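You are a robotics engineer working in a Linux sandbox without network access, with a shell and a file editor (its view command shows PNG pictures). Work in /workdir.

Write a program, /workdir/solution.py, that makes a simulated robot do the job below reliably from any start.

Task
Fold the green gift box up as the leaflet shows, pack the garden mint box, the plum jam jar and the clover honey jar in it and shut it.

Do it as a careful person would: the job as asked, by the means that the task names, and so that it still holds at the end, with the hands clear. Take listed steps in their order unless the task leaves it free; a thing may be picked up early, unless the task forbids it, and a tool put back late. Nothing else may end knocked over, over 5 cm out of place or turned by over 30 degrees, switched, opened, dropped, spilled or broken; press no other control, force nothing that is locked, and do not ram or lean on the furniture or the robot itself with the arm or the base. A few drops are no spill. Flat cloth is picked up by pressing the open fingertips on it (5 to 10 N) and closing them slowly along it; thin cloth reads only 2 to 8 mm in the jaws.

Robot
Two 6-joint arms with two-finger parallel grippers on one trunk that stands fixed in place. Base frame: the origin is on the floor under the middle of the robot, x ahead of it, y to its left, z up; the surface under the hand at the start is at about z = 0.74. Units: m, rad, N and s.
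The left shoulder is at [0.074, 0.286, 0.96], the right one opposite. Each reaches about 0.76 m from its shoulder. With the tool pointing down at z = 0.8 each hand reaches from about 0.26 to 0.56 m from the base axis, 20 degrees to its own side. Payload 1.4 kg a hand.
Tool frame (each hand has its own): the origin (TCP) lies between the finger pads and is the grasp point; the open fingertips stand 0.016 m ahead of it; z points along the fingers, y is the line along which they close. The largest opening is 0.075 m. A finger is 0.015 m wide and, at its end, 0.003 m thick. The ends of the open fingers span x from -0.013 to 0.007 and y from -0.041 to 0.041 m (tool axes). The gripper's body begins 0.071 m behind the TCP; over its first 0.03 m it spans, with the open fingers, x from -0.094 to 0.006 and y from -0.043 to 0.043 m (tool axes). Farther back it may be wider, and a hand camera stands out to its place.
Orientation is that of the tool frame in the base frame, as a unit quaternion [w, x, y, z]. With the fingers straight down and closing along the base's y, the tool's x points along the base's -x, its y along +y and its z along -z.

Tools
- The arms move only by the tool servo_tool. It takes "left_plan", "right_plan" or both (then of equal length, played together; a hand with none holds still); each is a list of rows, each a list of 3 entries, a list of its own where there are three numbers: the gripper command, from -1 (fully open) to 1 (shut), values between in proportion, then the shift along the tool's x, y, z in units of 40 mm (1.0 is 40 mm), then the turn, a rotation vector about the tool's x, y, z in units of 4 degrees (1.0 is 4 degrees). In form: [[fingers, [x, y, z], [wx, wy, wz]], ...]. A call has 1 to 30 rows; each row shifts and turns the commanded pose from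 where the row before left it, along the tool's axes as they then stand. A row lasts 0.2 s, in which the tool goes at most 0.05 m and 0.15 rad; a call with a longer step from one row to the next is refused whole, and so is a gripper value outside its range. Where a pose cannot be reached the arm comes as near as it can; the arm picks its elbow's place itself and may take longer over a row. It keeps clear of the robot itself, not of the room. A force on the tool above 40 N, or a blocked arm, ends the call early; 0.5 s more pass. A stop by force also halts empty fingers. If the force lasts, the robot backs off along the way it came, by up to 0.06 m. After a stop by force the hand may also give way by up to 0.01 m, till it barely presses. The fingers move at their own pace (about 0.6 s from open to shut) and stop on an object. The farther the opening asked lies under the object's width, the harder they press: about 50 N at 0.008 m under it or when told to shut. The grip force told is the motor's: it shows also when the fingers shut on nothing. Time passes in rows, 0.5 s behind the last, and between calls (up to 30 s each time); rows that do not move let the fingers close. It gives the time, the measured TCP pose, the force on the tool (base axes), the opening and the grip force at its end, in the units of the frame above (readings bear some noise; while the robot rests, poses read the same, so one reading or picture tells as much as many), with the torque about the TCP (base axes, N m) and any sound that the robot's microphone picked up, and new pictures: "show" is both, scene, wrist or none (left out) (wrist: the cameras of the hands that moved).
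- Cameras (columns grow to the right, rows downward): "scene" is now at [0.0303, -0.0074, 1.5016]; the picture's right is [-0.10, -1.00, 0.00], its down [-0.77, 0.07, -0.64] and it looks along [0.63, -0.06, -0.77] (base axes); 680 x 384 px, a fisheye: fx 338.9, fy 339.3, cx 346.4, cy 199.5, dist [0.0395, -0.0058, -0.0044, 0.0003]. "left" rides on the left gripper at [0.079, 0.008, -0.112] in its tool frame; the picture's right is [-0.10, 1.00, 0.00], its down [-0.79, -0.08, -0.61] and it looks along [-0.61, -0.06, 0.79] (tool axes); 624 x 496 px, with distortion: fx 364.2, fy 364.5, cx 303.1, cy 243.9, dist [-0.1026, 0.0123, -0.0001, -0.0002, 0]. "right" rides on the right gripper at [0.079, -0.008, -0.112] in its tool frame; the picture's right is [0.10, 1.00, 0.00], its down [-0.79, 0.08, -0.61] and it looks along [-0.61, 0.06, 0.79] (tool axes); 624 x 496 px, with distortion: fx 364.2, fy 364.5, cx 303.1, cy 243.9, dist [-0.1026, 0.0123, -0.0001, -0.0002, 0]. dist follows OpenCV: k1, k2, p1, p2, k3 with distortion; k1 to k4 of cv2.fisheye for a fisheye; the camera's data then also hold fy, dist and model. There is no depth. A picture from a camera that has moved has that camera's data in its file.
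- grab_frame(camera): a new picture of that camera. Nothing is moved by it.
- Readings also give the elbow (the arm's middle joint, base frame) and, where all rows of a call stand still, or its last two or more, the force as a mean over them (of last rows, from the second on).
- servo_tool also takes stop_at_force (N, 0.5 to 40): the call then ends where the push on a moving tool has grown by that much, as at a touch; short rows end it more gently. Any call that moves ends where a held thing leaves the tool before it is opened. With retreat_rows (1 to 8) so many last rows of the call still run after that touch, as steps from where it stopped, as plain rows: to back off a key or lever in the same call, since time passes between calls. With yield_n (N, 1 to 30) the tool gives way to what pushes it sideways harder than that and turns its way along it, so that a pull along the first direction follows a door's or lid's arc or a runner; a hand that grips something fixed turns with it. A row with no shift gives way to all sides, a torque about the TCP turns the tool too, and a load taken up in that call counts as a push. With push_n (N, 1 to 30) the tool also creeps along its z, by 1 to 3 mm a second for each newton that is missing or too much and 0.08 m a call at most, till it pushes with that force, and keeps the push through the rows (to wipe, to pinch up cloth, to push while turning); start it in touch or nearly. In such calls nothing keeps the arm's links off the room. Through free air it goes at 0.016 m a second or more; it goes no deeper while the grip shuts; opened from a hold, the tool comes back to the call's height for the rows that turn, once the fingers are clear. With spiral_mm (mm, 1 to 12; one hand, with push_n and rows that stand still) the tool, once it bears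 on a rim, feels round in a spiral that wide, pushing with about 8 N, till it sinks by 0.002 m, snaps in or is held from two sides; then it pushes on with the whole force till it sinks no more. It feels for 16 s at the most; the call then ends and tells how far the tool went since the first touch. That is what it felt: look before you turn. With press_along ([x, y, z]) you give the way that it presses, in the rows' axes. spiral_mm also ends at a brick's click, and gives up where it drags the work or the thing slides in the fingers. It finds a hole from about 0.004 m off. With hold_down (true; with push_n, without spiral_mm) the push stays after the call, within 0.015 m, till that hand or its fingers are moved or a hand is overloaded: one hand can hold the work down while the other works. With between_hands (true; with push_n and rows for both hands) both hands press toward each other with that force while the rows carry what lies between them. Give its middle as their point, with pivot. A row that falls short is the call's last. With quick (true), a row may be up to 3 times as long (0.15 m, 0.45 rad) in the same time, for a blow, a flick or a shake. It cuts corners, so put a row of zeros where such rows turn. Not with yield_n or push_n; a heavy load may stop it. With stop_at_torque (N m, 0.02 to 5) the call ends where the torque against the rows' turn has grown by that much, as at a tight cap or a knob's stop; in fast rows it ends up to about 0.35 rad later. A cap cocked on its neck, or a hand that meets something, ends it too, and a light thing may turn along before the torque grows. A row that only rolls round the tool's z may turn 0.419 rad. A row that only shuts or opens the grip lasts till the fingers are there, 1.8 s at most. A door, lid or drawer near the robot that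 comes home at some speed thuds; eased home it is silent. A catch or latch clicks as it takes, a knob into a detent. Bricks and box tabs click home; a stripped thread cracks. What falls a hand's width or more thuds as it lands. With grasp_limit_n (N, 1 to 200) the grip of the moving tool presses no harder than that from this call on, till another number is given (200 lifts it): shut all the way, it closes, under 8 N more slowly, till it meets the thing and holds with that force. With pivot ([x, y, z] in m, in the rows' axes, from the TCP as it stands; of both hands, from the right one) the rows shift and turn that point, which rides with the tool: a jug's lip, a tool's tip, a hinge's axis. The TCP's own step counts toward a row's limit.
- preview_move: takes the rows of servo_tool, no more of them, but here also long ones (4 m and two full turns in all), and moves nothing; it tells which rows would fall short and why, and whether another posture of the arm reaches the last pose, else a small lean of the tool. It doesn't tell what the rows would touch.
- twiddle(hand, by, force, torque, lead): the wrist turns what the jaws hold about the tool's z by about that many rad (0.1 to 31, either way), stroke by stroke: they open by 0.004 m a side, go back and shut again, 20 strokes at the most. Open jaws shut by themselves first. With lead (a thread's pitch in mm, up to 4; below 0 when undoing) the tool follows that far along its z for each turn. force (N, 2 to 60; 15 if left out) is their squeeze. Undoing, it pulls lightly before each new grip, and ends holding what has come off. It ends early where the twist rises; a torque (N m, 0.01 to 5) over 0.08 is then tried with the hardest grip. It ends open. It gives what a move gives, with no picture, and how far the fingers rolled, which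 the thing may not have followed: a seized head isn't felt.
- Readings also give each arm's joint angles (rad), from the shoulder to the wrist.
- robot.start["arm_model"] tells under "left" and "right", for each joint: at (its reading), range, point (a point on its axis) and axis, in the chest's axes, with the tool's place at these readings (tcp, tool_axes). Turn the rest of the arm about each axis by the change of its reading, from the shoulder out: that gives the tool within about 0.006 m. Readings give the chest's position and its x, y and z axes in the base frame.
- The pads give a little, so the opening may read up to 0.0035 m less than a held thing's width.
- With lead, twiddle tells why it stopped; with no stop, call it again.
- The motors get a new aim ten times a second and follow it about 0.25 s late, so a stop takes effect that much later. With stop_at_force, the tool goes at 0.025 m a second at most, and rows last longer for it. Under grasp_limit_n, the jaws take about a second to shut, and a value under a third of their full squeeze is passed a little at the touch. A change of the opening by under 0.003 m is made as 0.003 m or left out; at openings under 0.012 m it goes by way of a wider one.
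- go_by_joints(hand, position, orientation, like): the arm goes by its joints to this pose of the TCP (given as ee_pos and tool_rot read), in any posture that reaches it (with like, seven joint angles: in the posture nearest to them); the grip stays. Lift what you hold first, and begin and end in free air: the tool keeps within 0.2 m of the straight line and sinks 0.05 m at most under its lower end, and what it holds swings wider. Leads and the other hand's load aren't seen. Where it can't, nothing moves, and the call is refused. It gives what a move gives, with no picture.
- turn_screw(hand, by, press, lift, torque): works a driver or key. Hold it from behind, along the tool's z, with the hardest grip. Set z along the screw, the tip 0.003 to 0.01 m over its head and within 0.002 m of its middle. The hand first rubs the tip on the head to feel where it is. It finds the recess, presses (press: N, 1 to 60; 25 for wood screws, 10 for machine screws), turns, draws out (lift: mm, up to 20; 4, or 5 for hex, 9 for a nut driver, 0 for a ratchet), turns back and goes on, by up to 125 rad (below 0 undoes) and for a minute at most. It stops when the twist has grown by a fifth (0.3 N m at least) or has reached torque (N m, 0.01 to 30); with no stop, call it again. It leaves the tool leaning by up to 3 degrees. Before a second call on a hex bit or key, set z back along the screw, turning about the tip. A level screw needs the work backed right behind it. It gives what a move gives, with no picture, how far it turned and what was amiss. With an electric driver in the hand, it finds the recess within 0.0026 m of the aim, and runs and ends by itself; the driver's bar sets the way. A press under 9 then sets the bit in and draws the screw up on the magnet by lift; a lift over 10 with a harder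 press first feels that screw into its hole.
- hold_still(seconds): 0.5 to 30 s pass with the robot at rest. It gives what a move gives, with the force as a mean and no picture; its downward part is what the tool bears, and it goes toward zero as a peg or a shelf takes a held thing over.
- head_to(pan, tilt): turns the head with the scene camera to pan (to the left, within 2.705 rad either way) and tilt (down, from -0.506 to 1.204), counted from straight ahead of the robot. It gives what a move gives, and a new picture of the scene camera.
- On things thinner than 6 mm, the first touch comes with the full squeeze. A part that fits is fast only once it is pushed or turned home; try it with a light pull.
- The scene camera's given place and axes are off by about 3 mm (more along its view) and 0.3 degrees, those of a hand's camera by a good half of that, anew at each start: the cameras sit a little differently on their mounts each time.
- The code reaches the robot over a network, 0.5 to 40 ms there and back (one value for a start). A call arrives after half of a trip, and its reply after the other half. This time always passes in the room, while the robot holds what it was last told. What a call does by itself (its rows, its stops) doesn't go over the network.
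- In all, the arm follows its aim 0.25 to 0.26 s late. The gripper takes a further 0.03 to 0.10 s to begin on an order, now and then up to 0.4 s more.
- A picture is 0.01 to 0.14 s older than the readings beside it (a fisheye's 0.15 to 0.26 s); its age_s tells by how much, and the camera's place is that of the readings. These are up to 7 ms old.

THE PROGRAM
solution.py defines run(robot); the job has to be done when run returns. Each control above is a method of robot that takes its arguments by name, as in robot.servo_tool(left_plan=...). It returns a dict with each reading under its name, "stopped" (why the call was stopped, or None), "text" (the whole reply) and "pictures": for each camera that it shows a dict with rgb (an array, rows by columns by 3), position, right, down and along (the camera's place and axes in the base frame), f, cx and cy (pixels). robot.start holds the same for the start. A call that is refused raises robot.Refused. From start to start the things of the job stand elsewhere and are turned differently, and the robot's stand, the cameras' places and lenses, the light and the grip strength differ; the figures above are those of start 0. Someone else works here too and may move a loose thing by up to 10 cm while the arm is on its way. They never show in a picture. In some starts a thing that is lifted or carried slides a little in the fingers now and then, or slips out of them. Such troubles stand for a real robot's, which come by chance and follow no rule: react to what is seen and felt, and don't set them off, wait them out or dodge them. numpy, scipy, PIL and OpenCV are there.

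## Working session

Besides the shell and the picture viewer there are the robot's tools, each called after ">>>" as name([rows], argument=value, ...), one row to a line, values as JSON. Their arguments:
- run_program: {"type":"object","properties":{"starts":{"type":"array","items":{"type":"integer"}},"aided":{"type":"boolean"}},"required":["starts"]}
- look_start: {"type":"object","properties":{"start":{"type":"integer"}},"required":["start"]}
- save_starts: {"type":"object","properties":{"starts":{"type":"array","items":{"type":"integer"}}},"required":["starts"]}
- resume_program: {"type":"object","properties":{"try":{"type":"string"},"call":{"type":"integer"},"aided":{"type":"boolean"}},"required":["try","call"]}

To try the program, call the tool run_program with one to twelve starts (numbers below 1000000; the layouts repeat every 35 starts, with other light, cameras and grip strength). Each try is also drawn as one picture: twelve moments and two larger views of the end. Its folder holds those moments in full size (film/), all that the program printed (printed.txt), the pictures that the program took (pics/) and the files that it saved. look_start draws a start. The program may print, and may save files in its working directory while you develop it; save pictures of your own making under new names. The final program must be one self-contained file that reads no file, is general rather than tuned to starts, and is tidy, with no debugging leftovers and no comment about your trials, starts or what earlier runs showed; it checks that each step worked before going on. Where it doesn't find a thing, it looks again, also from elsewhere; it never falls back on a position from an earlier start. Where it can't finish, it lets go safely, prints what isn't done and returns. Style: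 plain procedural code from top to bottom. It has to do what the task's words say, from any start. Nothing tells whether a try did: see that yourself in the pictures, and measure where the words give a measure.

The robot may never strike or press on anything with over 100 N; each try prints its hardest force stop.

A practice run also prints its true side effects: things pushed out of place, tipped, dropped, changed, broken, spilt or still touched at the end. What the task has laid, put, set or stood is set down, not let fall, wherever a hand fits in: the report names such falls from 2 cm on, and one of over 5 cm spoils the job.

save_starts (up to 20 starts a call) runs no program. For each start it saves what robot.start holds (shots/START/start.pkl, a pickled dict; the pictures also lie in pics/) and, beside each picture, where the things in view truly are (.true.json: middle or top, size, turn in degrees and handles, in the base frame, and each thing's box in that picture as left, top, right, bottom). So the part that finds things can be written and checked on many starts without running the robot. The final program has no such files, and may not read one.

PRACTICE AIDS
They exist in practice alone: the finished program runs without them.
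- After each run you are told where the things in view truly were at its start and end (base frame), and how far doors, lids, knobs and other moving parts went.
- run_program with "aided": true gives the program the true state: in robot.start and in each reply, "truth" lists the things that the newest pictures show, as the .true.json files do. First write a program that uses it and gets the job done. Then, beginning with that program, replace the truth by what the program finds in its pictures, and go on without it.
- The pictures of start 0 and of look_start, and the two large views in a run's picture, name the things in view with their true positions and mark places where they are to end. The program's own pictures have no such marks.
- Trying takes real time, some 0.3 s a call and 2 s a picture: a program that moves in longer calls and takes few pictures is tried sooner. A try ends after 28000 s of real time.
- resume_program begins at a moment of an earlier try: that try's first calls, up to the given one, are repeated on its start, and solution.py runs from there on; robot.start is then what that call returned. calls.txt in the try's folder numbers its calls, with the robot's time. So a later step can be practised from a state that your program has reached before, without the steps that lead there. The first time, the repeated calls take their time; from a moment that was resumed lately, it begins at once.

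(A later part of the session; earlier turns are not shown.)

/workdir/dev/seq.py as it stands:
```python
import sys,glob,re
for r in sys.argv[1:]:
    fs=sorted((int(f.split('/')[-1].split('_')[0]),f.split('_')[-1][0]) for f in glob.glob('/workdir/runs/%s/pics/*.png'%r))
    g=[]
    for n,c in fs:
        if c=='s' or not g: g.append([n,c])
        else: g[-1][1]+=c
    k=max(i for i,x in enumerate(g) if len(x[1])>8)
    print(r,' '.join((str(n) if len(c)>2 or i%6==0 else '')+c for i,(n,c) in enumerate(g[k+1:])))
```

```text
Trying again, as a move was cut short
The box is folded, packed and shut.

start 233: the program ran to its end; ended at 1325 s after 1089 calls; force stops 0; side effects: none; picture: runs/118_start233/film.png
truly, at the start (base frame, m): green gift box middle [0.443, 0.162, 0.741], turned -110.0 degrees; garden mint box middle [0.382, -0.175, 0.758], turned 71.0 degrees; green gift box inside top [0.447, 0.161, 0.743], turned -110.0 degrees; plum jam jar middle [0.539, -0.228, 0.764], turned 71.0 degrees; clover honey jar middle [0.461, -0.201, 0.764], turned 71.0 degrees; preserves tray middle [0.459, -0.201, 0.745], turned 71.0 degrees; green gift box right front ear middle [0.318, 0.079, 0.741], turned to -0.0 degrees (shut 90.0, open 0.0); green gift box front wall middle [0.358, 0.193, 0.741], turned to 0.0 degrees (shut 90.0, open 0.0); green gift box right inner wall middle [0.374, -0.025, 0.741], turned to 0.0 degrees (shut 90.0, open 0.0); green gift box right outer wall middle [0.398, 0.04, 0.741], turned to -0.0 degrees (shut 90.0, open 0.0); green gift box right wall top middle [0.386, 0.007, 0.741], turned to 0.0 degrees (shut 90.0, open 0.0); green gift box right back ear middle [0.485, 0.018, 0.741], turned to 0.0 degrees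 (shut 90.0, open 0.0); green gift box left front ear middle [0.401, 0.307, 0.741], turned to -0.0 degrees (shut 90.0, open 0.0); green gift box back wall middle [0.528, 0.131, 0.741], turned to -0.0 degrees (shut 90.0, open 0.0); green gift box left outer wall middle [0.488, 0.284, 0.741], turned to -0.0 degrees (shut 90.0, open 0.0); green gift box right lid wing middle [0.574, -0.004, 0.741], turned to 0.0 degrees (shut 90.0, open 0.0)
truly, at the end (base frame, m): green gift box middle [0.417, 0.167, 0.741], turned -87.0 degrees; garden mint box middle [0.424, 0.123, 0.756], turned 3.0 degrees; clover honey jar middle [0.402, 0.202, 0.762], turned 67.0 degrees; green gift box left wall top middle [0.412, 0.262, 0.805], turned to 87.3 degrees (shut 90.0, open 0.0); green gift box left outer wall middle [0.412, 0.266, 0.773], turned to 89.6 degrees (shut 90.0, open 0.0); green gift box left lid wing middle [0.413, 0.255, 0.779], turned to 89.1 degrees (shut 90.0, open 0.0); green gift box left inner wall middle [0.412, 0.259, 0.774], turned to 92.1 degrees (shut 90.0, open 0.0); green gift box lid middle [0.417, 0.167, 0.802], turned to 91.1 degrees (shut 90.0, open 0.0); green gift box front wall middle [0.358, 0.164, 0.773], turned to 89.2 degrees (shut 90.0, open 0.0); preserves tray middle [0.46, -0.204, 0.745], turned 70.0 degrees; green gift box right wall top middle [0.422, 0.072, 0.805], turned to 86.5 degrees (shut 90.0, open 0.0); green gift box right inner wall middle [0.422, 0.076, 0.774], turned to 92.8 degrees (shut 90.0, open 0.0)
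truly, parts that move: green gift box right front ear turns from 90 (shut) to 0 (open) degrees: -0 at the start, -72.5 to 155.9 on the way, 89.5 at the end; green gift box front wall turns from 90 (shut) to 0 (open) degrees: 0 at the start, 0 to 159.3 on the way, 89.2 at the end; green gift box right inner wall turns from 90 (shut) to 0 (open) degrees: 0 at the start, 0 to 140.5 on the way, 92.8 at the end; green gift box right outer wall turns from 90 (shut) to 0 (open) degrees: -0 at the start, -0.1 to 90.4 on the way, 89.6 at the end; green gift box right wall top turns from 90 (shut) to 0 (open) degrees: 0 at the start, -0.5 to 89.2 on the way, 86.5 at the end; green gift box right back ear turns from 90 (shut) to 0 (open) degrees: 0 at the start, 0 to 149.4 on the way, 89.5 at the end; green gift box left front ear turns from 90 (shut) to 0 (open) degrees: -0 at the start, -72.5 to 154.1 on the way, 89.5 at the end; green gift box back wall turns from 90 (shut) to 0 (open) degrees: -0 at the start, -0.2 to 91.2 on the way, 91.2 at the end
The box is folded, packed and shut.

start 234: the program ran to its end; ended at 1241 s after 1020 calls; force stops 0; side effects: none; picture: runs/118_start234/film.png
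truly, at the start (base frame, m): green gift box middle [0.354, 0.13, 0.741], turned -102.0 degrees; garden mint box middle [0.553, -0.182, 0.758], turned -82.0 degrees; green gift box inside top [0.358, 0.129, 0.743], turned -102.0 degrees; plum jam jar middle [0.389, -0.204, 0.764], turned -82.0 degrees; clover honey jar middle [0.471, -0.193, 0.764], turned -82.0 degrees; green gift box front wall middle [0.265, 0.149, 0.741], turned to 0.0 degrees (shut 90.0, open 0.0); green gift box right outer wall middle [0.326, 0.003, 0.741], turned to -0.0 degrees (shut 90.0, open 0.0); green gift box right front ear middle [0.241, 0.03, 0.741], turned to -0.0 degrees (shut 90.0, open 0.0); green gift box back wall middle [0.442, 0.111, 0.741], turned to -0.0 degrees (shut 90.0, open 0.0); green gift box right wall top middle [0.319, -0.031, 0.741], turned to 0.0 degrees (shut 90.0, open 0.0); green gift box right back ear middle [0.415, -0.008, 0.741], turned to 0.0 degrees (shut 90.0, open 0.0); green gift box left front ear middle [0.292, 0.267, 0.741], turned to -0.0 degrees (shut 90.0, open 0.0); green gift box left outer wall middle [0.381, 0.257, 0.741], turned to -0.0 degrees (shut 90.0, open 0.0); green gift box right inner wall middle [0.311, -0.065, 0.741], turned to 0.0 degrees (shut 90.0, open 0.0); green gift box left back ear middle [0.466, 0.229, 0.741], turned to 0.0 degrees (shut 90.0, open 0.0); green gift box left wall top middle [0.389, 0.291, 0.741], turned to 0.0 degrees (shut 90.0, open 0.0)
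truly, at the end (base frame, m): green gift box middle [0.419, 0.176, 0.741], turned -87.0 degrees; garden mint box middle [0.429, 0.135, 0.756], turned -177.0 degrees; clover honey jar middle [0.407, 0.216, 0.762], turned -92.0 degrees; green gift box left wall top middle [0.413, 0.271, 0.805], turned to 88.0 degrees (shut 90.0, open 0.0); green gift box left outer wall middle [0.413, 0.274, 0.773], turned to 89.6 degrees (shut 90.0, open 0.0); green gift box left lid wing middle [0.414, 0.263, 0.779], turned to 89.1 degrees (shut 90.0, open 0.0); green gift box lid middle [0.419, 0.176, 0.802], turned to 91.1 degrees (shut 90.0, open 0.0); green gift box front wall middle [0.359, 0.173, 0.773], turned to 89.2 degrees (shut 90.0, open 0.0); green gift box tuck flap middle [0.363, 0.173, 0.772], turned to 88.5 degrees (shut 90.0, open 0.0); preserves tray middle [0.474, -0.206, 0.745], turned -83.0 degrees; green gift box right wall top middle [0.424, 0.081, 0.805], turned to 86.4 degrees (shut 90.0, open 0.0); green gift box right inner wall middle [0.424, 0.085, 0.774], turned to 93.0 degrees (shut 90.0, open 0.0); green gift box right outer wall middle [0.425, 0.078, 0.773], turned to 89.6 degrees (shut 90.0, open 0.0)
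truly, parts that move: green gift box front wall turns from 90 (shut) to 0 (open) degrees: 0 at the start, 0 to 146.1 on the way, 89.2 at the end; green gift box right outer wall turns from 90 (shut) to 0 (open) degrees: -0 at the start, -0 to 90.5 on the way, 89.6 at the end; green gift box right front ear turns from 90 (shut) to 0 (open) degrees: -0 at the start, -26.7 to 154.4 on the way, 89.5 at the end; green gift box back wall turns from 90 (shut) to 0 (open) degrees: -0 at the start, -0.2 to 91.2 on the way, 91.2 at the end; green gift box right wall top turns from 90 (shut) to 0 (open) degrees: 0 at the start, -0.7 to 91 on the way, 86.4 at the end; green gift box right back ear turns from 90 (shut) to 0 (open) degrees: 0 at the start, 0 to 148.7 on the way, 89.5 at the end; green gift box left front ear turns from 90 (shut) to 0 (open) degrees: -0 at the start, -26.7 to 154.7 on the way, 89.5 at the end; green gift box left outer wall turns from 90 (shut) to 0 (open) degrees: -0 at the start, -0.1 to 90.5 on the way, 89.6 at the end
The box is folded, packed and shut.

start 237: the program ran to its end; ended at 1321 s after 1164 calls; force stops 0; side effects: none; picture: runs/118_start237/film.png
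truly, at the start (base frame, m): green gift box middle [0.443, 0.182, 0.741], turned -52.0 degrees; garden mint box middle [0.504, -0.175, 0.758], turned -123.0 degrees; green gift box inside top [0.446, 0.184, 0.743], turned -52.0 degrees; plum jam jar middle [0.365, -0.084, 0.764], turned -123.0 degrees; clover honey jar middle [0.435, -0.13, 0.764], turned -123.0 degrees; preserves tray middle [0.436, -0.131, 0.745], turned -123.0 degrees; green gift box front wall middle [0.372, 0.126, 0.741], turned to 0.0 degrees (shut 90.0, open 0.0); green gift box left front ear middle [0.298, 0.222, 0.741], turned to -0.0 degrees (shut 90.0, open 0.0); green gift box left outer wall middle [0.363, 0.284, 0.741], turned to -0.0 degrees (shut 90.0, open 0.0); green gift box right front ear middle [0.448, 0.031, 0.741], turned to -0.0 degrees (shut 90.0, open 0.0); green gift box left wall top middle [0.341, 0.311, 0.741], turned to 0.0 degrees (shut 90.0, open 0.0); green gift box left inner wall middle [0.32, 0.338, 0.741], turned to 0.0 degrees (shut 90.0, open 0.0); green gift box right outer wall middle [0.523, 0.08, 0.741], turned to -0.0 degrees (shut 90.0, open 0.0); green gift box back wall middle [0.514, 0.238, 0.741], turned to -0.0 degrees (shut 90.0, open 0.0); green gift box left back ear middle [0.438, 0.332, 0.741], turned to 0.0 degrees (shut 90.0, open 0.0); green gift box right inner wall middle [0.566, 0.025, 0.741], turned to 0.0 degrees (shut 90.0, open 0.0)
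truly, at the end (base frame, m): green gift box middle [0.413, 0.166, 0.741], turned -89.0 degrees; garden mint box middle [0.422, 0.125, 0.756], turned -178.0 degrees; clover honey jar middle [0.403, 0.208, 0.762], turned -135.0 degrees; green gift box left wall top middle [0.411, 0.261, 0.805], turned to 87.3 degrees (shut 90.0, open 0.0); green gift box left outer wall middle [0.411, 0.265, 0.773], turned to 89.6 degrees (shut 90.0, open 0.0); green gift box left lid wing middle [0.412, 0.254, 0.779], turned to 89.1 degrees (shut 90.0, open 0.0); green gift box left inner wall middle [0.411, 0.258, 0.774], turned to 92.0 degrees (shut 90.0, open 0.0); green gift box lid middle [0.414, 0.166, 0.802], turned to 91.1 degrees (shut 90.0, open 0.0); green gift box front wall middle [0.354, 0.165, 0.773], turned to 89.2 degrees (shut 90.0, open 0.0); preserves tray middle [0.438, -0.139, 0.745], turned -123.0 degrees; green gift box right wall top middle [0.416, 0.071, 0.805], turned to 84.6 degrees (shut 90.0, open 0.0); green gift box right inner wall middle [0.415, 0.075, 0.774], turned to 94.8 degrees (shut 90.0, open 0.0)
truly, parts that move: green gift box front wall turns from 90 (shut) to 0 (open) degrees: 0 at the start, 0 to 148 on the way, 89.2 at the end; green gift box left front ear turns from 90 (shut) to 0 (open) degrees: -0 at the start, -31.3 to 153.3 on the way, 89.5 at the end; green gift box left outer wall turns from 90 (shut) to 0 (open) degrees: -0 at the start, -0.1 to 90.5 on the way, 89.6 at the end; green gift box right front ear turns from 90 (shut) to 0 (open) degrees: -0 at the start, -31.3 to 159 on the way, 89.5 at the end; green gift box left wall top turns from 90 (shut) to 0 (open) degrees: 0 at the start, -1.7 to 90.9 on the way, 87.3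 at the end; green gift box left inner wall turns from 90 (shut) to 0 (open) degrees: 0 at the start, -0.1 to 140.5 on the way, 92 at the end; green gift box right outer wall turns from 90 (shut) to 0 (open) degrees: -0 at the start, -0 to 90.4 on the way, 89.6 at the end; green gift box back wall turns from 90 (shut) to 0 (open) degrees: -0 at the start, -0.2 to 91.2 on the way, 91.2 at the end
Trying again, as the clover honey jar has slipped out
The box is folded, packed and shut.

start 238: the program ran to its end; ended at 1304 s after 1038 calls; force stops 0; side effects: none; picture: runs/118_start238/film.png
truly, at the start (base frame, m): green gift box middle [0.466, 0.299, 0.741], turned -109.0 degrees; garden mint box middle [0.408, -0.206, 0.758], turned 167.0 degrees; green gift box inside top [0.47, 0.298, 0.743], turned -109.0 degrees; plum jam jar middle [0.446, -0.044, 0.764], turned 167.0 degrees; clover honey jar middle [0.427, -0.125, 0.764], turned 167.0 degrees; green gift box right front ear middle [0.342, 0.214, 0.741], turned to -0.0 degrees (shut 90.0, open 0.0); green gift box front wall middle [0.381, 0.329, 0.741], turned to 0.0 degrees (shut 90.0, open 0.0); green gift box right outer wall middle [0.424, 0.176, 0.741], turned to -0.0 degrees (shut 90.0, open 0.0); green gift box right wall top middle [0.412, 0.143, 0.741], turned to 0.0 degrees (shut 90.0, open 0.0); green gift box right inner wall middle [0.401, 0.111, 0.741], turned to 0.0 degrees (shut 90.0, open 0.0); green gift box right back ear middle [0.511, 0.156, 0.741], turned to 0.0 degrees (shut 90.0, open 0.0); green gift box left front ear middle [0.421, 0.443, 0.741], turned to -0.0 degrees (shut 90.0, open 0.0); green gift box back wall middle [0.552, 0.27, 0.741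], turned to -0.0 degrees (shut 90.0, open 0.0); green gift box left outer wall middle [0.508, 0.422, 0.741], turned to -0.0 degrees (shut 90.0, open 0.0); green gift box left wall top middle [0.52, 0.455, 0.741], turned to 0.0 degrees (shut 90.0, open 0.0); green gift box right lid wing middle [0.6, 0.136, 0.741], turned to 0.0 degrees (shut 90.0, open 0.0)
truly, at the end (base frame, m): green gift box middle [0.424, 0.172, 0.741], turned -83.0 degrees; garden mint box middle [0.435, 0.133, 0.756], turned -174.0 degrees; clover honey jar middle [0.409, 0.212, 0.762], turned 168.0 degrees; green gift box left wall top middle [0.413, 0.267, 0.805], turned to 87.1 degrees (shut 90.0, open 0.0); green gift box left outer wall middle [0.413, 0.27, 0.773], turned to 89.6 degrees (shut 90.0, open 0.0); green gift box left inner wall middle [0.414, 0.263, 0.774], turned to 92.2 degrees (shut 90.0, open 0.0); green gift box left lid wing middle [0.415, 0.255, 0.779], turned to 99.8 degrees (shut 90.0, open 0.0); green gift box lid middle [0.424, 0.172, 0.802], turned to 91.1 degrees (shut 90.0, open 0.0); green gift box front wall middle [0.365, 0.166, 0.773], turned to 89.2 degrees (shut 90.0, open 0.0); green gift box tuck flap middle [0.368, 0.166, 0.772], turned to 88.5 degrees (shut 90.0, open 0.0); preserves tray middle [0.425, -0.133, 0.745], turned 167.0 degrees; green gift box right wall top middle [0.435, 0.078, 0.805], turned to 87.3 degrees (shut 90.0, open 0.0); green gift box right inner wall middle [0.435, 0.082, 0.774], turned to 92.0 degrees (shut 90.0, open 0.0); green gift box right front ear middle [0.402, 0.074, 0.772], turned to 89.5 degrees (shut 90.0, open 0.0)
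truly, parts that move: green gift box right front ear turns from 90 (shut) to 0 (open) degrees: -0 at the start, -65.3 to 155.3 on the way, 89.5 at the end; green gift box front wall turns from 90 (shut) to 0 (open) degrees: 0 at the start, 0 to 157.2 on the way, 89.2 at the end; green gift box right outer wall turns from 90 (shut) to 0 (open) degrees: -0 at the start, -0 to 90.4 on the way, 89.6 at the end; green gift box right wall top turns from 90 (shut) to 0 (open) degrees: 0 at the start, -0.7 to 90.2 on the way, 87.3 at the end; green gift box right inner wall turns from 90 (shut) to 0 (open) degrees: 0 at the start, 0 to 140.6 on the way, 92 at the end; green gift box right back ear turns from 90 (shut) to 0 (open) degrees: 0 at the start, 0 to 149.2 on the way, 89.5 at the end; green gift box left front ear turns from 90 (shut) to 0 (open) degrees: -0 at the start, -65.3 to 154.5 on the way, 89.5 at the end; green gift box back wall turns from 90 (shut) to 0 (open) degrees: -0 at the start, -0.2 to 91.2 on the way, 91.2 at the end
The box is folded, packed and shut.

start 240: the program ran to its end; ended at 1319 s after 1047 calls; force stops 0; side effects: none; picture: runs/118_start240/film.png
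truly, at the start (base frame, m): green gift box middle [0.456, 0.274, 0.741], turned -108.0 degrees; garden mint box middle [0.626, -0.175, 0.758], turned -118.0 degrees; green gift box inside top [0.459, 0.273, 0.743], turned -108.0 degrees; plum jam jar middle [0.479, -0.097, 0.764], turned -118.0 degrees; clover honey jar middle [0.553, -0.136, 0.764], turned -118.0 degrees; green gift box right front ear middle [0.333, 0.186, 0.741], turned to -0.0 degrees (shut 90.0, open 0.0); green gift box front wall middle [0.37, 0.302, 0.741], turned to 0.0 degrees (shut 90.0, open 0.0); green gift box right outer wall middle [0.415, 0.15, 0.741], turned to -0.0 degrees (shut 90.0, open 0.0); green gift box right wall top middle [0.405, 0.117, 0.741], turned to 0.0 degrees (shut 90.0, open 0.0); green gift box right inner wall middle [0.394, 0.085, 0.741], turned to 0.0 degrees (shut 90.0, open 0.0); green gift box right back ear middle [0.503, 0.131, 0.741], turned to 0.0 degrees (shut 90.0, open 0.0); green gift box left front ear middle [0.408, 0.417, 0.741], turned to -0.0 degrees (shut 90.0, open 0.0); green gift box back wall middle [0.542, 0.246, 0.741], turned to -0.0 degrees (shut 90.0, open 0.0); green gift box left outer wall middle [0.496, 0.398, 0.741], turned to -0.0 degrees (shut 90.0, open 0.0); green gift box left wall top middle [0.507, 0.431, 0.741], turned to 0.0 degrees (shut 90.0, open 0.0); green gift box right lid wing middle [0.593, 0.113, 0.741], turned to 0.0 degrees (shut 90.0, open 0.0)
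truly, at the end (base frame, m): green gift box middle [0.411, 0.164, 0.741], turned -90.0 degrees; garden mint box middle [0.421, 0.122, 0.756], turned -178.0 degrees; clover honey jar middle [0.4, 0.206, 0.762], turned -79.0 degrees; green gift box left wall top middle [0.411, 0.259, 0.805], turned to 87.7 degrees (shut 90.0, open 0.0); green gift box left outer wall middle [0.411, 0.263, 0.773], turned to 89.6 degrees (shut 90.0, open 0.0); green gift box left lid wing middle [0.411, 0.25, 0.779], turned to 93.5 degrees (shut 90.0, open 0.0); green gift box lid middle [0.412, 0.164, 0.802], turned to 91.1 degrees (shut 90.0, open 0.0); green gift box front wall middle [0.352, 0.164, 0.773], turned to 89.2 degrees (shut 90.0, open 0.0); green gift box tuck flap middle [0.355, 0.164, 0.772], turned to 88.5 degrees (shut 90.0, open 0.0); green gift box back wall middle [0.47, 0.164, 0.773], turned to 91.2 degrees (shut 90.0, open 0.0); green gift box right wall top middle [0.412, 0.069, 0.805], turned to 86.9 degrees (shut 90.0, open 0.0); green gift box right inner wall middle [0.412, 0.073, 0.774], turned to 92.4 degrees (shut 90.0, open 0.0)
truly, parts that move: green gift box right front ear turns from 90 (shut) to 0 (open) degrees: -0 at the start, -27.9 to 155.3 on the way, 89.5 at the end; green gift box front wall turns from 90 (shut) to 0 (open) degrees: 0 at the start, 0 to 146.7 on the way, 89.2 at the end; green gift box right outer wall turns from 90 (shut) to 0 (open) degrees: -0 at the start, -0 to 90.7 on the way, 89.6 at the end; green gift box right wall top turns from 90 (shut) to 0 (open) degrees: 0 at the start, -0.8 to 90.4 on the way, 86.9 at the end; green gift box right inner wall turns from 90 (shut) to 0 (open) degrees: 0 at the start, 0 to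 138.7 on the way, 92.4 at the end; green gift box right back ear turns from 90 (shut) to 0 (open) degrees: 0 at the start, 0 to 149.6 on the way, 89.5 at the end; green gift box left front ear turns from 90 (shut) to 0 (open) degrees: -0 at the start, -27.9 to 155.2 on the way, 89.5 at the end; green gift box back wall turns from 90 (shut) to 0 (open) degrees: -0 at the start, -0 to 91.2 on the way, 91.2 at the end
The box is folded, packed and shut.

start 242: the program ran to its end; ended at 1293 s after 1109 calls; force stops 0; side effects: none; picture: runs/118_start242/film.png
truly, at the start (base frame, m): green gift box middle [0.348, 0.337, 0.741], turned -153.0 degrees; garden mint box middle [0.532, -0.131, 0.758], turned -123.0 degrees; green gift box inside top [0.349, 0.334, 0.743], turned -153.0 degrees; plum jam jar middle [0.393, -0.039, 0.764], turned -123.0 degrees; clover honey jar middle [0.462, -0.085, 0.764], turned -123.0 degrees; green gift box right outer wall middle [0.232, 0.278, 0.741], turned to -0.0 degrees (shut 90.0, open 0.0); green gift box right back ear middle [0.281, 0.203, 0.741], turned to 0.0 degrees (shut 90.0, open 0.0); green gift box right wall top middle [0.201, 0.262, 0.741], turned to -0.0 degrees (shut 90.0, open 0.0); green gift box back wall middle [0.389, 0.257, 0.741], turned to -0.0 degrees (shut 90.0, open 0.0); green gift box right front ear middle [0.199, 0.361, 0.741], turned to -0.0 degrees (shut 90.0, open 0.0); green gift box right inner wall middle [0.17, 0.247, 0.741], turned to -0.0 degrees (shut 90.0, open 0.0); green gift box front wall middle [0.307, 0.418, 0.741], turned to 0.0 degrees (shut 90.0, open 0.0); green gift box right lid wing middle [0.332, 0.127, 0.741], turned to 0.0 degrees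 (shut 90.0, open 0.0); green gift box lid middle [0.43, 0.178, 0.741], turned to -0.0 degrees (shut 90.0, open 0.0); green gift box left outer wall middle [0.463, 0.397, 0.741], turned to -0.0 degrees (shut 90.0, open 0.0); green gift box left back ear middle [0.496, 0.313, 0.741], turned to 0.0 degrees (shut 90.0, open 0.0)
truly, at the end (base frame, m): green gift box middle [0.419, 0.173, 0.741], turned -87.0 degrees; garden mint box middle [0.433, 0.134, 0.756], turned -177.0 degrees; clover honey jar middle [0.407, 0.212, 0.762], turned -128.0 degrees; green gift box left wall top middle [0.414, 0.268, 0.805], turned to 87.4 degrees (shut 90.0, open 0.0); green gift box left outer wall middle [0.414, 0.271, 0.773], turned to 89.6 degrees (shut 90.0, open 0.0); green gift box left lid wing middle [0.415, 0.26, 0.779], turned to 89.1 degrees (shut 90.0, open 0.0); green gift box lid middle [0.419, 0.173, 0.802], turned to 91.1 degrees (shut 90.0, open 0.0); green gift box front wall middle [0.36, 0.17, 0.773], turned to 89.2 degrees (shut 90.0, open 0.0); green gift box tuck flap middle [0.363, 0.17, 0.772], turned to 88.5 degrees (shut 90.0, open 0.0); green gift box right wall top middle [0.424, 0.078, 0.805], turned to 86.3 degrees (shut 90.0, open 0.0); green gift box right inner wall middle [0.424, 0.082, 0.774], turned to 93.0 degrees (shut 90.0, open 0.0); box leaflet middle [0.751, 0.369, 0.873], turned -86.0 degrees
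truly, parts that move: green gift box right outer wall turns from 90 (shut) to 0 (open) degrees: -0 at the start, -0.1 to 90.4 on the way, 89.6 at the end; green gift box right back ear turns from 90 (shut) to 0 (open) degrees: 0 at the start, 0 to 148.9 on the way, 89.5 at the end; green gift box right wall top turns from 90 (shut) to 0 (open) degrees: -0 at the start, -0.8 to 89.3 on the way, 86.3 at the end; green gift box back wall turns from 90 (shut) to 0 (open) degrees: -0 at the start, -0.2 to 91.2 on the way, 91.2 at the end; green gift box right front ear turns from 90 (shut) to 0 (open) degrees: -0 at the start, -27.9 to 157.4 on the way, 89.5 at the end; green gift box right inner wall turns from 90 (shut) to 0 (open) degrees: -0 at the start, -0 to 139.6 on the way, 93 at the end; green gift box front wall turns from 90 (shut) to 0 (open) degrees: 0 at the start, 0 to 147.2 on the way, 89.2 at the end; green gift box right lid wing turns from 90 (shut) to 0 (open) degrees: 0 at the start, -3.6 to 172 on the way, 101.7 at the end
The box is folded, packed and shut.

start 243: the program ran to its end; ended at 1221 s after 1030 calls; force stops 0; side effects: none; picture: runs/118_start243/film.png
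truly, at the start (base frame, m): green gift box middle [0.472, 0.288, 0.741], turned -99.0 degrees; garden mint box middle [0.355, -0.197, 0.758], turned 94.0 degrees; green gift box inside top [0.476, 0.287, 0.743], turned -99.0 degrees; plum jam jar middle [0.521, -0.187, 0.764], turned 94.0 degrees; clover honey jar middle [0.438, -0.192, 0.764], turned 94.0 degrees; green gift box right front ear middle [0.365, 0.183, 0.741], turned to -0.0 degrees (shut 90.0, open 0.0); green gift box right wall top middle [0.446, 0.125, 0.741], turned to 0.0 degrees (shut 90.0, open 0.0); green gift box right inner wall middle [0.441, 0.092, 0.741], turned to 0.0 degrees (shut 90.0, open 0.0); green gift box right outer wall middle [0.452, 0.16, 0.741], turned to -0.0 degrees (shut 90.0, open 0.0); green gift box front wall middle [0.383, 0.303, 0.741], turned to 0.0 degrees (shut 90.0, open 0.0); green gift box right back ear middle [0.541, 0.154, 0.741], turned to 0.0 degrees (shut 90.0, open 0.0); green gift box back wall middle [0.562, 0.274, 0.741], turned to -0.0 degrees (shut 90.0, open 0.0); green gift box left front ear middle [0.404, 0.422, 0.741], turned to -0.0 degrees (shut 90.0, open 0.0); preserves tray middle [0.436, -0.192, 0.745], turned 94.0 degrees; green gift box right lid wing middle [0.633, 0.15, 0.741], turned to 0.0 degrees (shut 90.0, open 0.0); green gift box left outer wall middle [0.493, 0.416, 0.741], turned to -0.0 degrees (shut 90.0, open 0.0)
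truly, at the end (base frame, m): green gift box middle [0.411, 0.165, 0.741], turned -88.0 degrees; garden mint box middle [0.416, 0.124, 0.756], turned 2.0 degrees; clover honey jar middle [0.401, 0.205, 0.762], turned 82.0 degrees; green gift box left wall top middle [0.408, 0.26, 0.805], turned to 87.9 degrees (shut 90.0, open 0.0); green gift box left outer wall middle [0.407, 0.264, 0.773], turned to 89.6 degrees (shut 90.0, open 0.0); green gift box left lid wing middle [0.409, 0.249, 0.779], turned to 97.7 degrees (shut 90.0, open 0.0); green gift box lid middle [0.411, 0.165, 0.802], turned to 91.1 degrees (shut 90.0, open 0.0); green gift box front wall middle [0.352, 0.163, 0.773], turned to 89.2 degrees (shut 90.0, open 0.0); preserves tray middle [0.436, -0.192, 0.745], turned 93.0 degrees; green gift box right wall top middle [0.414, 0.07, 0.805], turned to 85.4 degrees (shut 90.0, open 0.0); green gift box right inner wall middle [0.414, 0.074, 0.774], turned to 93.9 degrees (shut 90.0, open 0.0); green gift box right front ear middle [0.381, 0.069, 0.772], turned to 89.5 degrees (shut 90.0, open 0.0)
truly, parts that move: green gift box right front ear turns from 90 (shut) to 0 (open) degrees: -0 at the start, -23 to 156.2 on the way, 89.5 at the end; green gift box right wall top turns from 90 (shut) to 0 (open) degrees: 0 at the start, -1 to 89 on the way, 85.4 at the end; green gift box right inner wall turns from 90 (shut) to 0 (open) degrees: 0 at the start, 0 to 140.3 on the way, 93.9 at the end; green gift box right outer wall turns from 90 (shut) to 0 (open) degrees: -0 at the start, -0 to 90.4 on the way, 89.6 at the end; green gift box front wall turns from 90 (shut) to 0 (open) degrees: 0 at the start, 0 to 144.6 on the way, 89.2 at the end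; green gift box right back ear turns from 90 (shut) to 0 (open) degrees: 0 at the start, 0 to 148.8 on the way, 89.5 at the end; green gift box back wall turns from 90 (shut) to 0 (open) degrees: -0 at the start, -0.2 to 91.3 on the way, 91.2 at the end; green gift box left front ear turns from 90 (shut) to 0 (open) degrees: -0 at the start, -23 to 154.4 on the way, 89.5 at the end
Trying again, as the clover honey jar has slipped out
The box is folded, packed and shut.

start 244: the program ran to its end; ended at 1323 s after 1068 calls; force stops 0; side effects: none; picture: runs/118_start244/film.png
truly, at the start (base frame, m): green gift box middle [0.336, 0.217, 0.741], turned -63.0 degrees; garden mint box middle [0.375, -0.201, 0.758], turned 110.0 degrees; green gift box inside top [0.34, 0.219, 0.743], turned -63.0 degrees; plum jam jar middle [0.531, -0.144, 0.764], turned 110.0 degrees; clover honey jar middle [0.453, -0.172, 0.764], turned 110.0 degrees; green gift box back wall middle [0.417, 0.258, 0.741], turned to -0.0 degrees (shut 90.0, open 0.0); green gift box left back ear middle [0.361, 0.365, 0.741], turned to 0.0 degrees (shut 90.0, open 0.0); green gift box lid middle [0.497, 0.298, 0.741], turned to -0.0 degrees (shut 90.0, open 0.0); green gift box right back ear middle [0.471, 0.149, 0.741], turned to 0.0 degrees (shut 90.0, open 0.0); green gift box left outer wall middle [0.278, 0.333, 0.741], turned to -0.0 degrees (shut 90.0, open 0.0); green gift box right outer wall middle [0.395, 0.101, 0.741], turned to -0.0 degrees (shut 90.0, open 0.0); green gift box front wall middle [0.256, 0.176, 0.741], turned to 0.0 degrees (shut 90.0, open 0.0); green gift box left lid wing middle [0.447, 0.397, 0.741], turned to 0.0 degrees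 (shut 90.0, open 0.0); green gift box left wall top middle [0.262, 0.364, 0.741], turned to 0.0 degrees (shut 90.0, open 0.0); green gift box right lid wing middle [0.547, 0.2, 0.741], turned to 0.0 degrees (shut 90.0, open 0.0); green gift box right wall top middle [0.411, 0.07, 0.741], turned to 0.0 degrees (shut 90.0, open 0.0)
truly, at the end (base frame, m): green gift box middle [0.422, 0.173, 0.741], turned -87.0 degrees; garden mint box middle [0.432, 0.134, 0.756], turned -176.0 degrees; clover honey jar middle [0.408, 0.216, 0.762], turned 99.0 degrees; green gift box left wall top middle [0.417, 0.268, 0.805], turned to 87.6 degrees (shut 90.0, open 0.0); green gift box left outer wall middle [0.417, 0.272, 0.773], turned to 89.6 degrees (shut 90.0, open 0.0); green gift box left lid wing middle [0.418, 0.261, 0.779], turned to 89.1 degrees (shut 90.0, open 0.0); green gift box left inner wall middle [0.417, 0.264, 0.774], turned to 91.8 degrees (shut 90.0, open 0.0); green gift box lid middle [0.423, 0.173, 0.802], turned to 91.1 degrees (shut 90.0, open 0.0); green gift box front wall middle [0.363, 0.17, 0.773], turned to 89.2 degrees (shut 90.0, open 0.0); green gift box tuck flap middle [0.366, 0.17, 0.772], turned to 88.5 degrees (shut 90.0, open 0.0); preserves tray middle [0.451, -0.191, 0.745], turned 110.0 degrees; green gift box right wall top middle [0.428, 0.078, 0.805], turned to 87.0 degrees (shut 90.0, open 0.0); green gift box right inner wall middle [0.427, 0.082, 0.774], turned to 92.3 degrees (shut 90.0, open 0.0)
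truly, parts that move: green gift box back wall turns from 90 (shut) to 0 (open) degrees: -0 at the start, -0.2 to 91.2 on the way, 91.2 at the end; green gift box left back ear turns from 90 (shut) to 0 (open) degrees: 0 at the start, 0 to 149.2 on the way, 89.5 at the end; green gift box lid turns from 90 (shut) to 0 (open) degrees: -0 at the start, -6.5 to 91.1 on the way, 91.1 at the end; green gift box right back ear turns from 90 (shut) to 0 (open) degrees: 0 at the start, 0 to 148.9 on the way, 89.5 at the end; green gift box left outer wall turns from 90 (shut) to 0 (open) degrees: -0 at the start, -0 to 90.5 on the way, 89.6 at the end; green gift box right outer wall turns from 90 (shut) to 0 (open) degrees: -0 at the start, -0 to 90.4 on the way, 89.6 at the end; green gift box front wall turns from 90 (shut) to 0 (open) degrees: 0 at the start, 0 to 159 on the way, 89.2 at the end; green gift box left lid wing turns from 90 (shut) to 0 (open) degrees: 0 at the start, -18.8 to 166.9 on the way, 89.1 at the end
The box is folded, packed and shut.

start 274: the program ran to its end; ended at 1287 s after 1016 calls; force stops 0; side effects: none; picture: runs/118_start274/film.png
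truly, at the start (base frame, m): green gift box middle [0.492, 0.094, 0.741], turned -66.0 degrees; garden mint box middle [0.549, -0.234, 0.758], turned -75.0 degrees; green gift box inside top [0.496, 0.096, 0.743], turned -66.0 degrees; plum jam jar middle [0.388, -0.277, 0.764], turned -75.0 degrees; clover honey jar middle [0.469, -0.255, 0.764], turned -75.0 degrees; preserves tray middle [0.47, -0.255, 0.745], turned -75.0 degrees; green gift box front wall middle [0.409, 0.058, 0.741], turned to 0.0 degrees (shut 90.0, open 0.0); green gift box left front ear middle [0.362, 0.17, 0.741], turned to -0.0 degrees (shut 90.0, open 0.0); green gift box right front ear middle [0.459, -0.052, 0.741], turned to -0.0 degrees (shut 90.0, open 0.0); green gift box left outer wall middle [0.44, 0.213, 0.741], turned to -0.0 degrees (shut 90.0, open 0.0); green gift box left wall top middle [0.426, 0.245, 0.741], turned to 0.0 degrees (shut 90.0, open 0.0); green gift box right inner wall middle [0.572, -0.088, 0.741], turned to 0.0 degrees (shut 90.0, open 0.0); green gift box right wall top middle [0.558, -0.057, 0.741], turned to 0.0 degrees (shut 90.0, open 0.0); green gift box left inner wall middle [0.413, 0.277, 0.741], turned to 0.0 degrees (shut 90.0, open 0.0); green gift box right outer wall middle [0.544, -0.025, 0.741], turned to -0.0 degrees (shut 90.0, open 0.0); green gift box back wall middle [0.575, 0.131, 0.741], turned to -0.0 degrees (shut 90.0, open 0.0)
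truly, at the end (base frame, m): green gift box middle [0.42, 0.166, 0.741], turned -85.0 degrees; garden mint box middle [0.425, 0.125, 0.756], turned 5.0 degrees; clover honey jar middle [0.407, 0.205, 0.762], turned -74.0 degrees; green gift box left wall top middle [0.412, 0.261, 0.805], turned to 87.7 degrees (shut 90.0, open 0.0); green gift box left outer wall middle [0.411, 0.264, 0.773], turned to 89.6 degrees (shut 90.0, open 0.0); green gift box left lid wing middle [0.413, 0.253, 0.779], turned to 89.1 degrees (shut 90.0, open 0.0); preserves tray middle [0.472, -0.273, 0.745], turned -75.0 degrees; green gift box lid middle [0.42, 0.166, 0.802], turned to 91.1 degrees (shut 90.0, open 0.0); green gift box front wall middle [0.36, 0.161, 0.773], turned to 89.2 degrees (shut 90.0, open 0.0); green gift box right wall top middle [0.428, 0.071, 0.805], turned to 88.0 degrees (shut 90.0, open 0.0)
truly, parts that move: green gift box front wall turns from 90 (shut) to 0 (open) degrees: 0 at the start, 0 to 152.7 on the way, 89.2 at the end; green gift box left front ear turns from 90 (shut) to 0 (open) degrees: -0 at the start, -50.3 to 154.7 on the way, 89.5 at the end; green gift box right front ear turns from 90 (shut) to 0 (open) degrees: -0 at the start, -50.3 to 155 on the way, 89.5 at the end; green gift box left outer wall turns from 90 (shut) to 0 (open) degrees: -0 at the start, -0 to 90.5 on the way, 89.6 at the end; green gift box left wall top turns from 90 (shut) to 0 (open) degrees: 0 at the start, -1.3 to 89.7 on the way, 87.7 at the end; green gift box right inner wall turns from 90 (shut) to 0 (open) degrees: 0 at the start, -0.1 to 125.5 on the way, 91.4 at the end; green gift box right wall top turns from 90 (shut) to 0 (open) degrees: 0 at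 the start, -0.3 to 90.6 on the way, 88 at the end; green gift box left inner wall turns from 90 (shut) to 0 (open) degrees: 0 at the start, 0 to 139.8 on the way, 91.6 at the end
The box is folded, packed and shut.
```

```bash
cd /workdir/dev && cat ends.py; python3 ends.py 118; cp t.jpg e118.jpg; python3 seq.py 118_start237 118_start243 | cut -c150-
```

```text
import sys,glob,cv2,numpy as np
ims=[]
for r in sorted(glob.glob('/workdir/runs/%s_start*'%sys.argv[1])):
    fs=sorted(glob.glob(r+'/pics/*.png'),key=lambda f:int(f.split('/')[-1].split('_')[0])); s=''.join(f.split('_')[-1][0] for f in fs)
    a=cv2.resize(cv2.imread(fs[s.rfind('slr')])[145:230,240:345],(210,170),interpolation=cv2.INTER_CUBIC); b=cv2.imread(fs[s.rfind('s')])[120:290,215:545]
    im=np.hstack([a,b]); cv2.putText(im,r.split('start')[1],(214,16),0,0.55,(0,0,255),2); ims.append(im)
while len(ims)%3: ims.append(ims[0]*0)
cv2.imwrite('t.jpg',np.vstack([np.hstack(ims[i:i+3]) for i in range(0,len(ims),3)]))
s s sl sr s s 677s s sl sl sl sl 733s s s s s s 802s s s sr sr s 848s s s s s sr 862sr s s s s s 912s sr sr sr s s 946s sr sr s s s 995sr s s sl sl sl 1053s sr sr sr s 1099slr 1104sr sr sr sl sr sr 1182s s
s sl sr s s s 630s sl sl sl s s 717s s s s s sr 740sr s s s s s 778s sr sr s s s 818s s s sr sr sr 849s s s sr sr s 891s s sr s s sl 924sl sl s sr sr sr 984s 997slr sr sr sr sl 1061sr
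```

View /workdir/dev/e118.jpg

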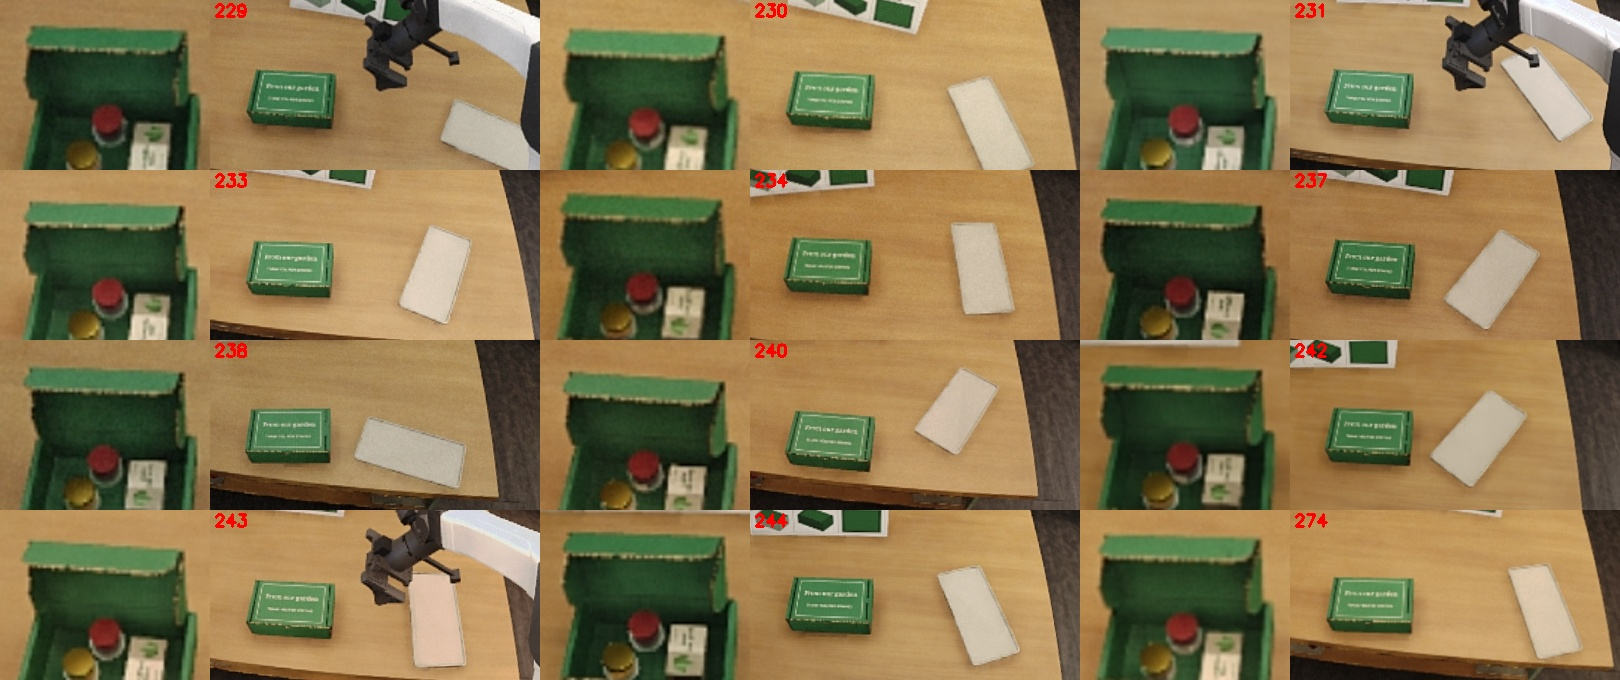

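```bash
cd /workdir/dev && ./ps 118_start237 905 965; ./ps 118_start243 820 875; python3 - <<'E'
import glob,cv2,numpy as np
rows=[]
for r,lo in (('237',912),('243',822)):
    fs=sorted([f for f in glob.glob('/workdir/runs/118_start%s/pics/*_right.png'%r) if int(f.split('/')[-1].split('_')[0])>lo],key=lambda f:int(f.split('/')[-1].split('_')[0]))[:5]
    ims=[]
    for f in fs:
        im=cv2.resize(cv2.imread(f)[::-1,::-1],(330,262)); cv2.putText(im,r+' '+f.split('/')[-1][:-4],(4,16),0,0.5,(0,255,255),1); ims.append(im)
    rows.append(np.hstack(ims))
cv2.imwrite('t.jpg',np.vstack(rows))
E
cmp ../solution.py old/final_e.py && cmp ../solution.py ../runs/118_start274/solution.py && echo same; head -14 ../solution.py; grep -nE "open\(|pickle|imwrite|truth|DEV" ../solution.py; grep -n "print(" ../solution.py
```

```text
906s 907s 910s 912s 913s 916r 917s 922r 939s 940r 941s 944s 946s 947s 950r 951s 957r 964s 
821s 823s 824s 827r 828s 832r 847s 848r 849s 852s 854s 855s 858r 859s 862r 870s 
same
"""Folds the green gift box, packs the three gifts in it and shuts it.

A model of the box is fitted to the card's edges in the pictures. On the flat blank this calibrates the cameras and
arms; later it measures how far each crease has sprung back. The creases are bent beyond their place till they stay.

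A hand h is 'left' or 'right'. It moves through key poses: the fingertips' place and axes, the opening (mm) and the
force to push with (N).
"""
import itertools
import re

import cv2
import numpy as np
from scipy.spatial.transform import Rotation
1121:            print('Trying again, as', trouble)
2219:            print('Stopped, as %s. Not done: %s.' % (trouble, ', '.join(words for words, _ in STEPS[done:])))
2224:                    print('The %s hand could not back off fully, as %s.' % (h, trouble))
2226:    print('The box is folded, packed and shut.')
```

View /workdir/dev/t.jpg

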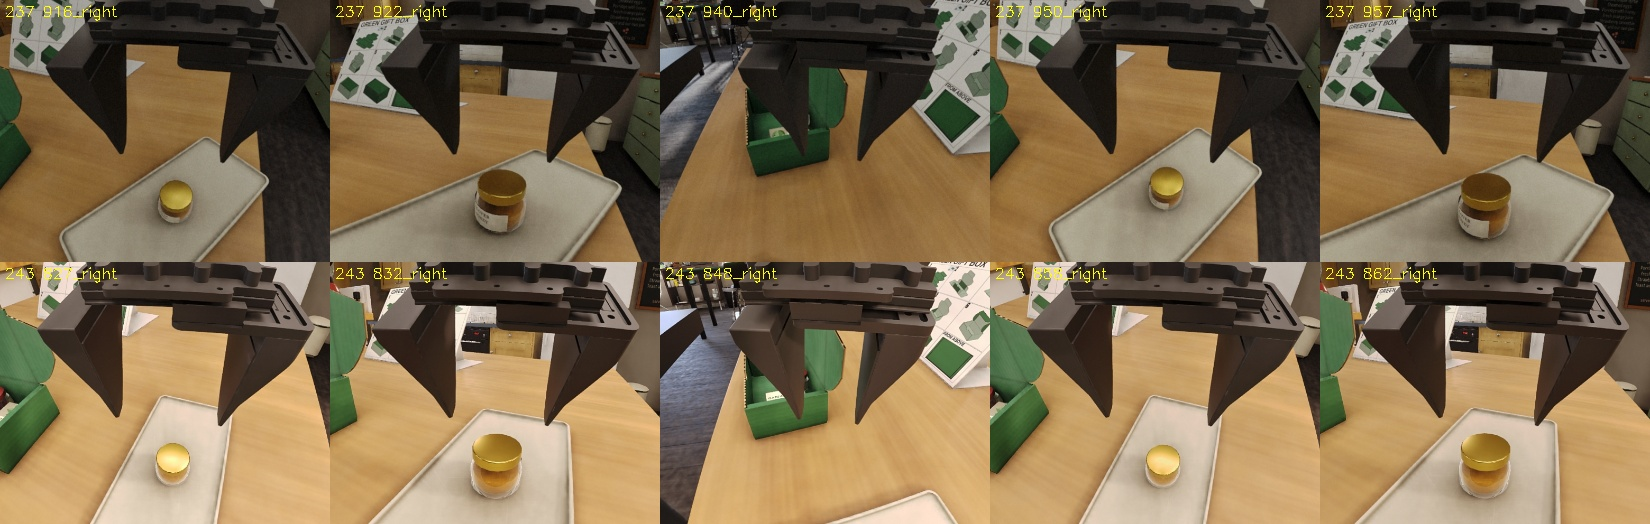

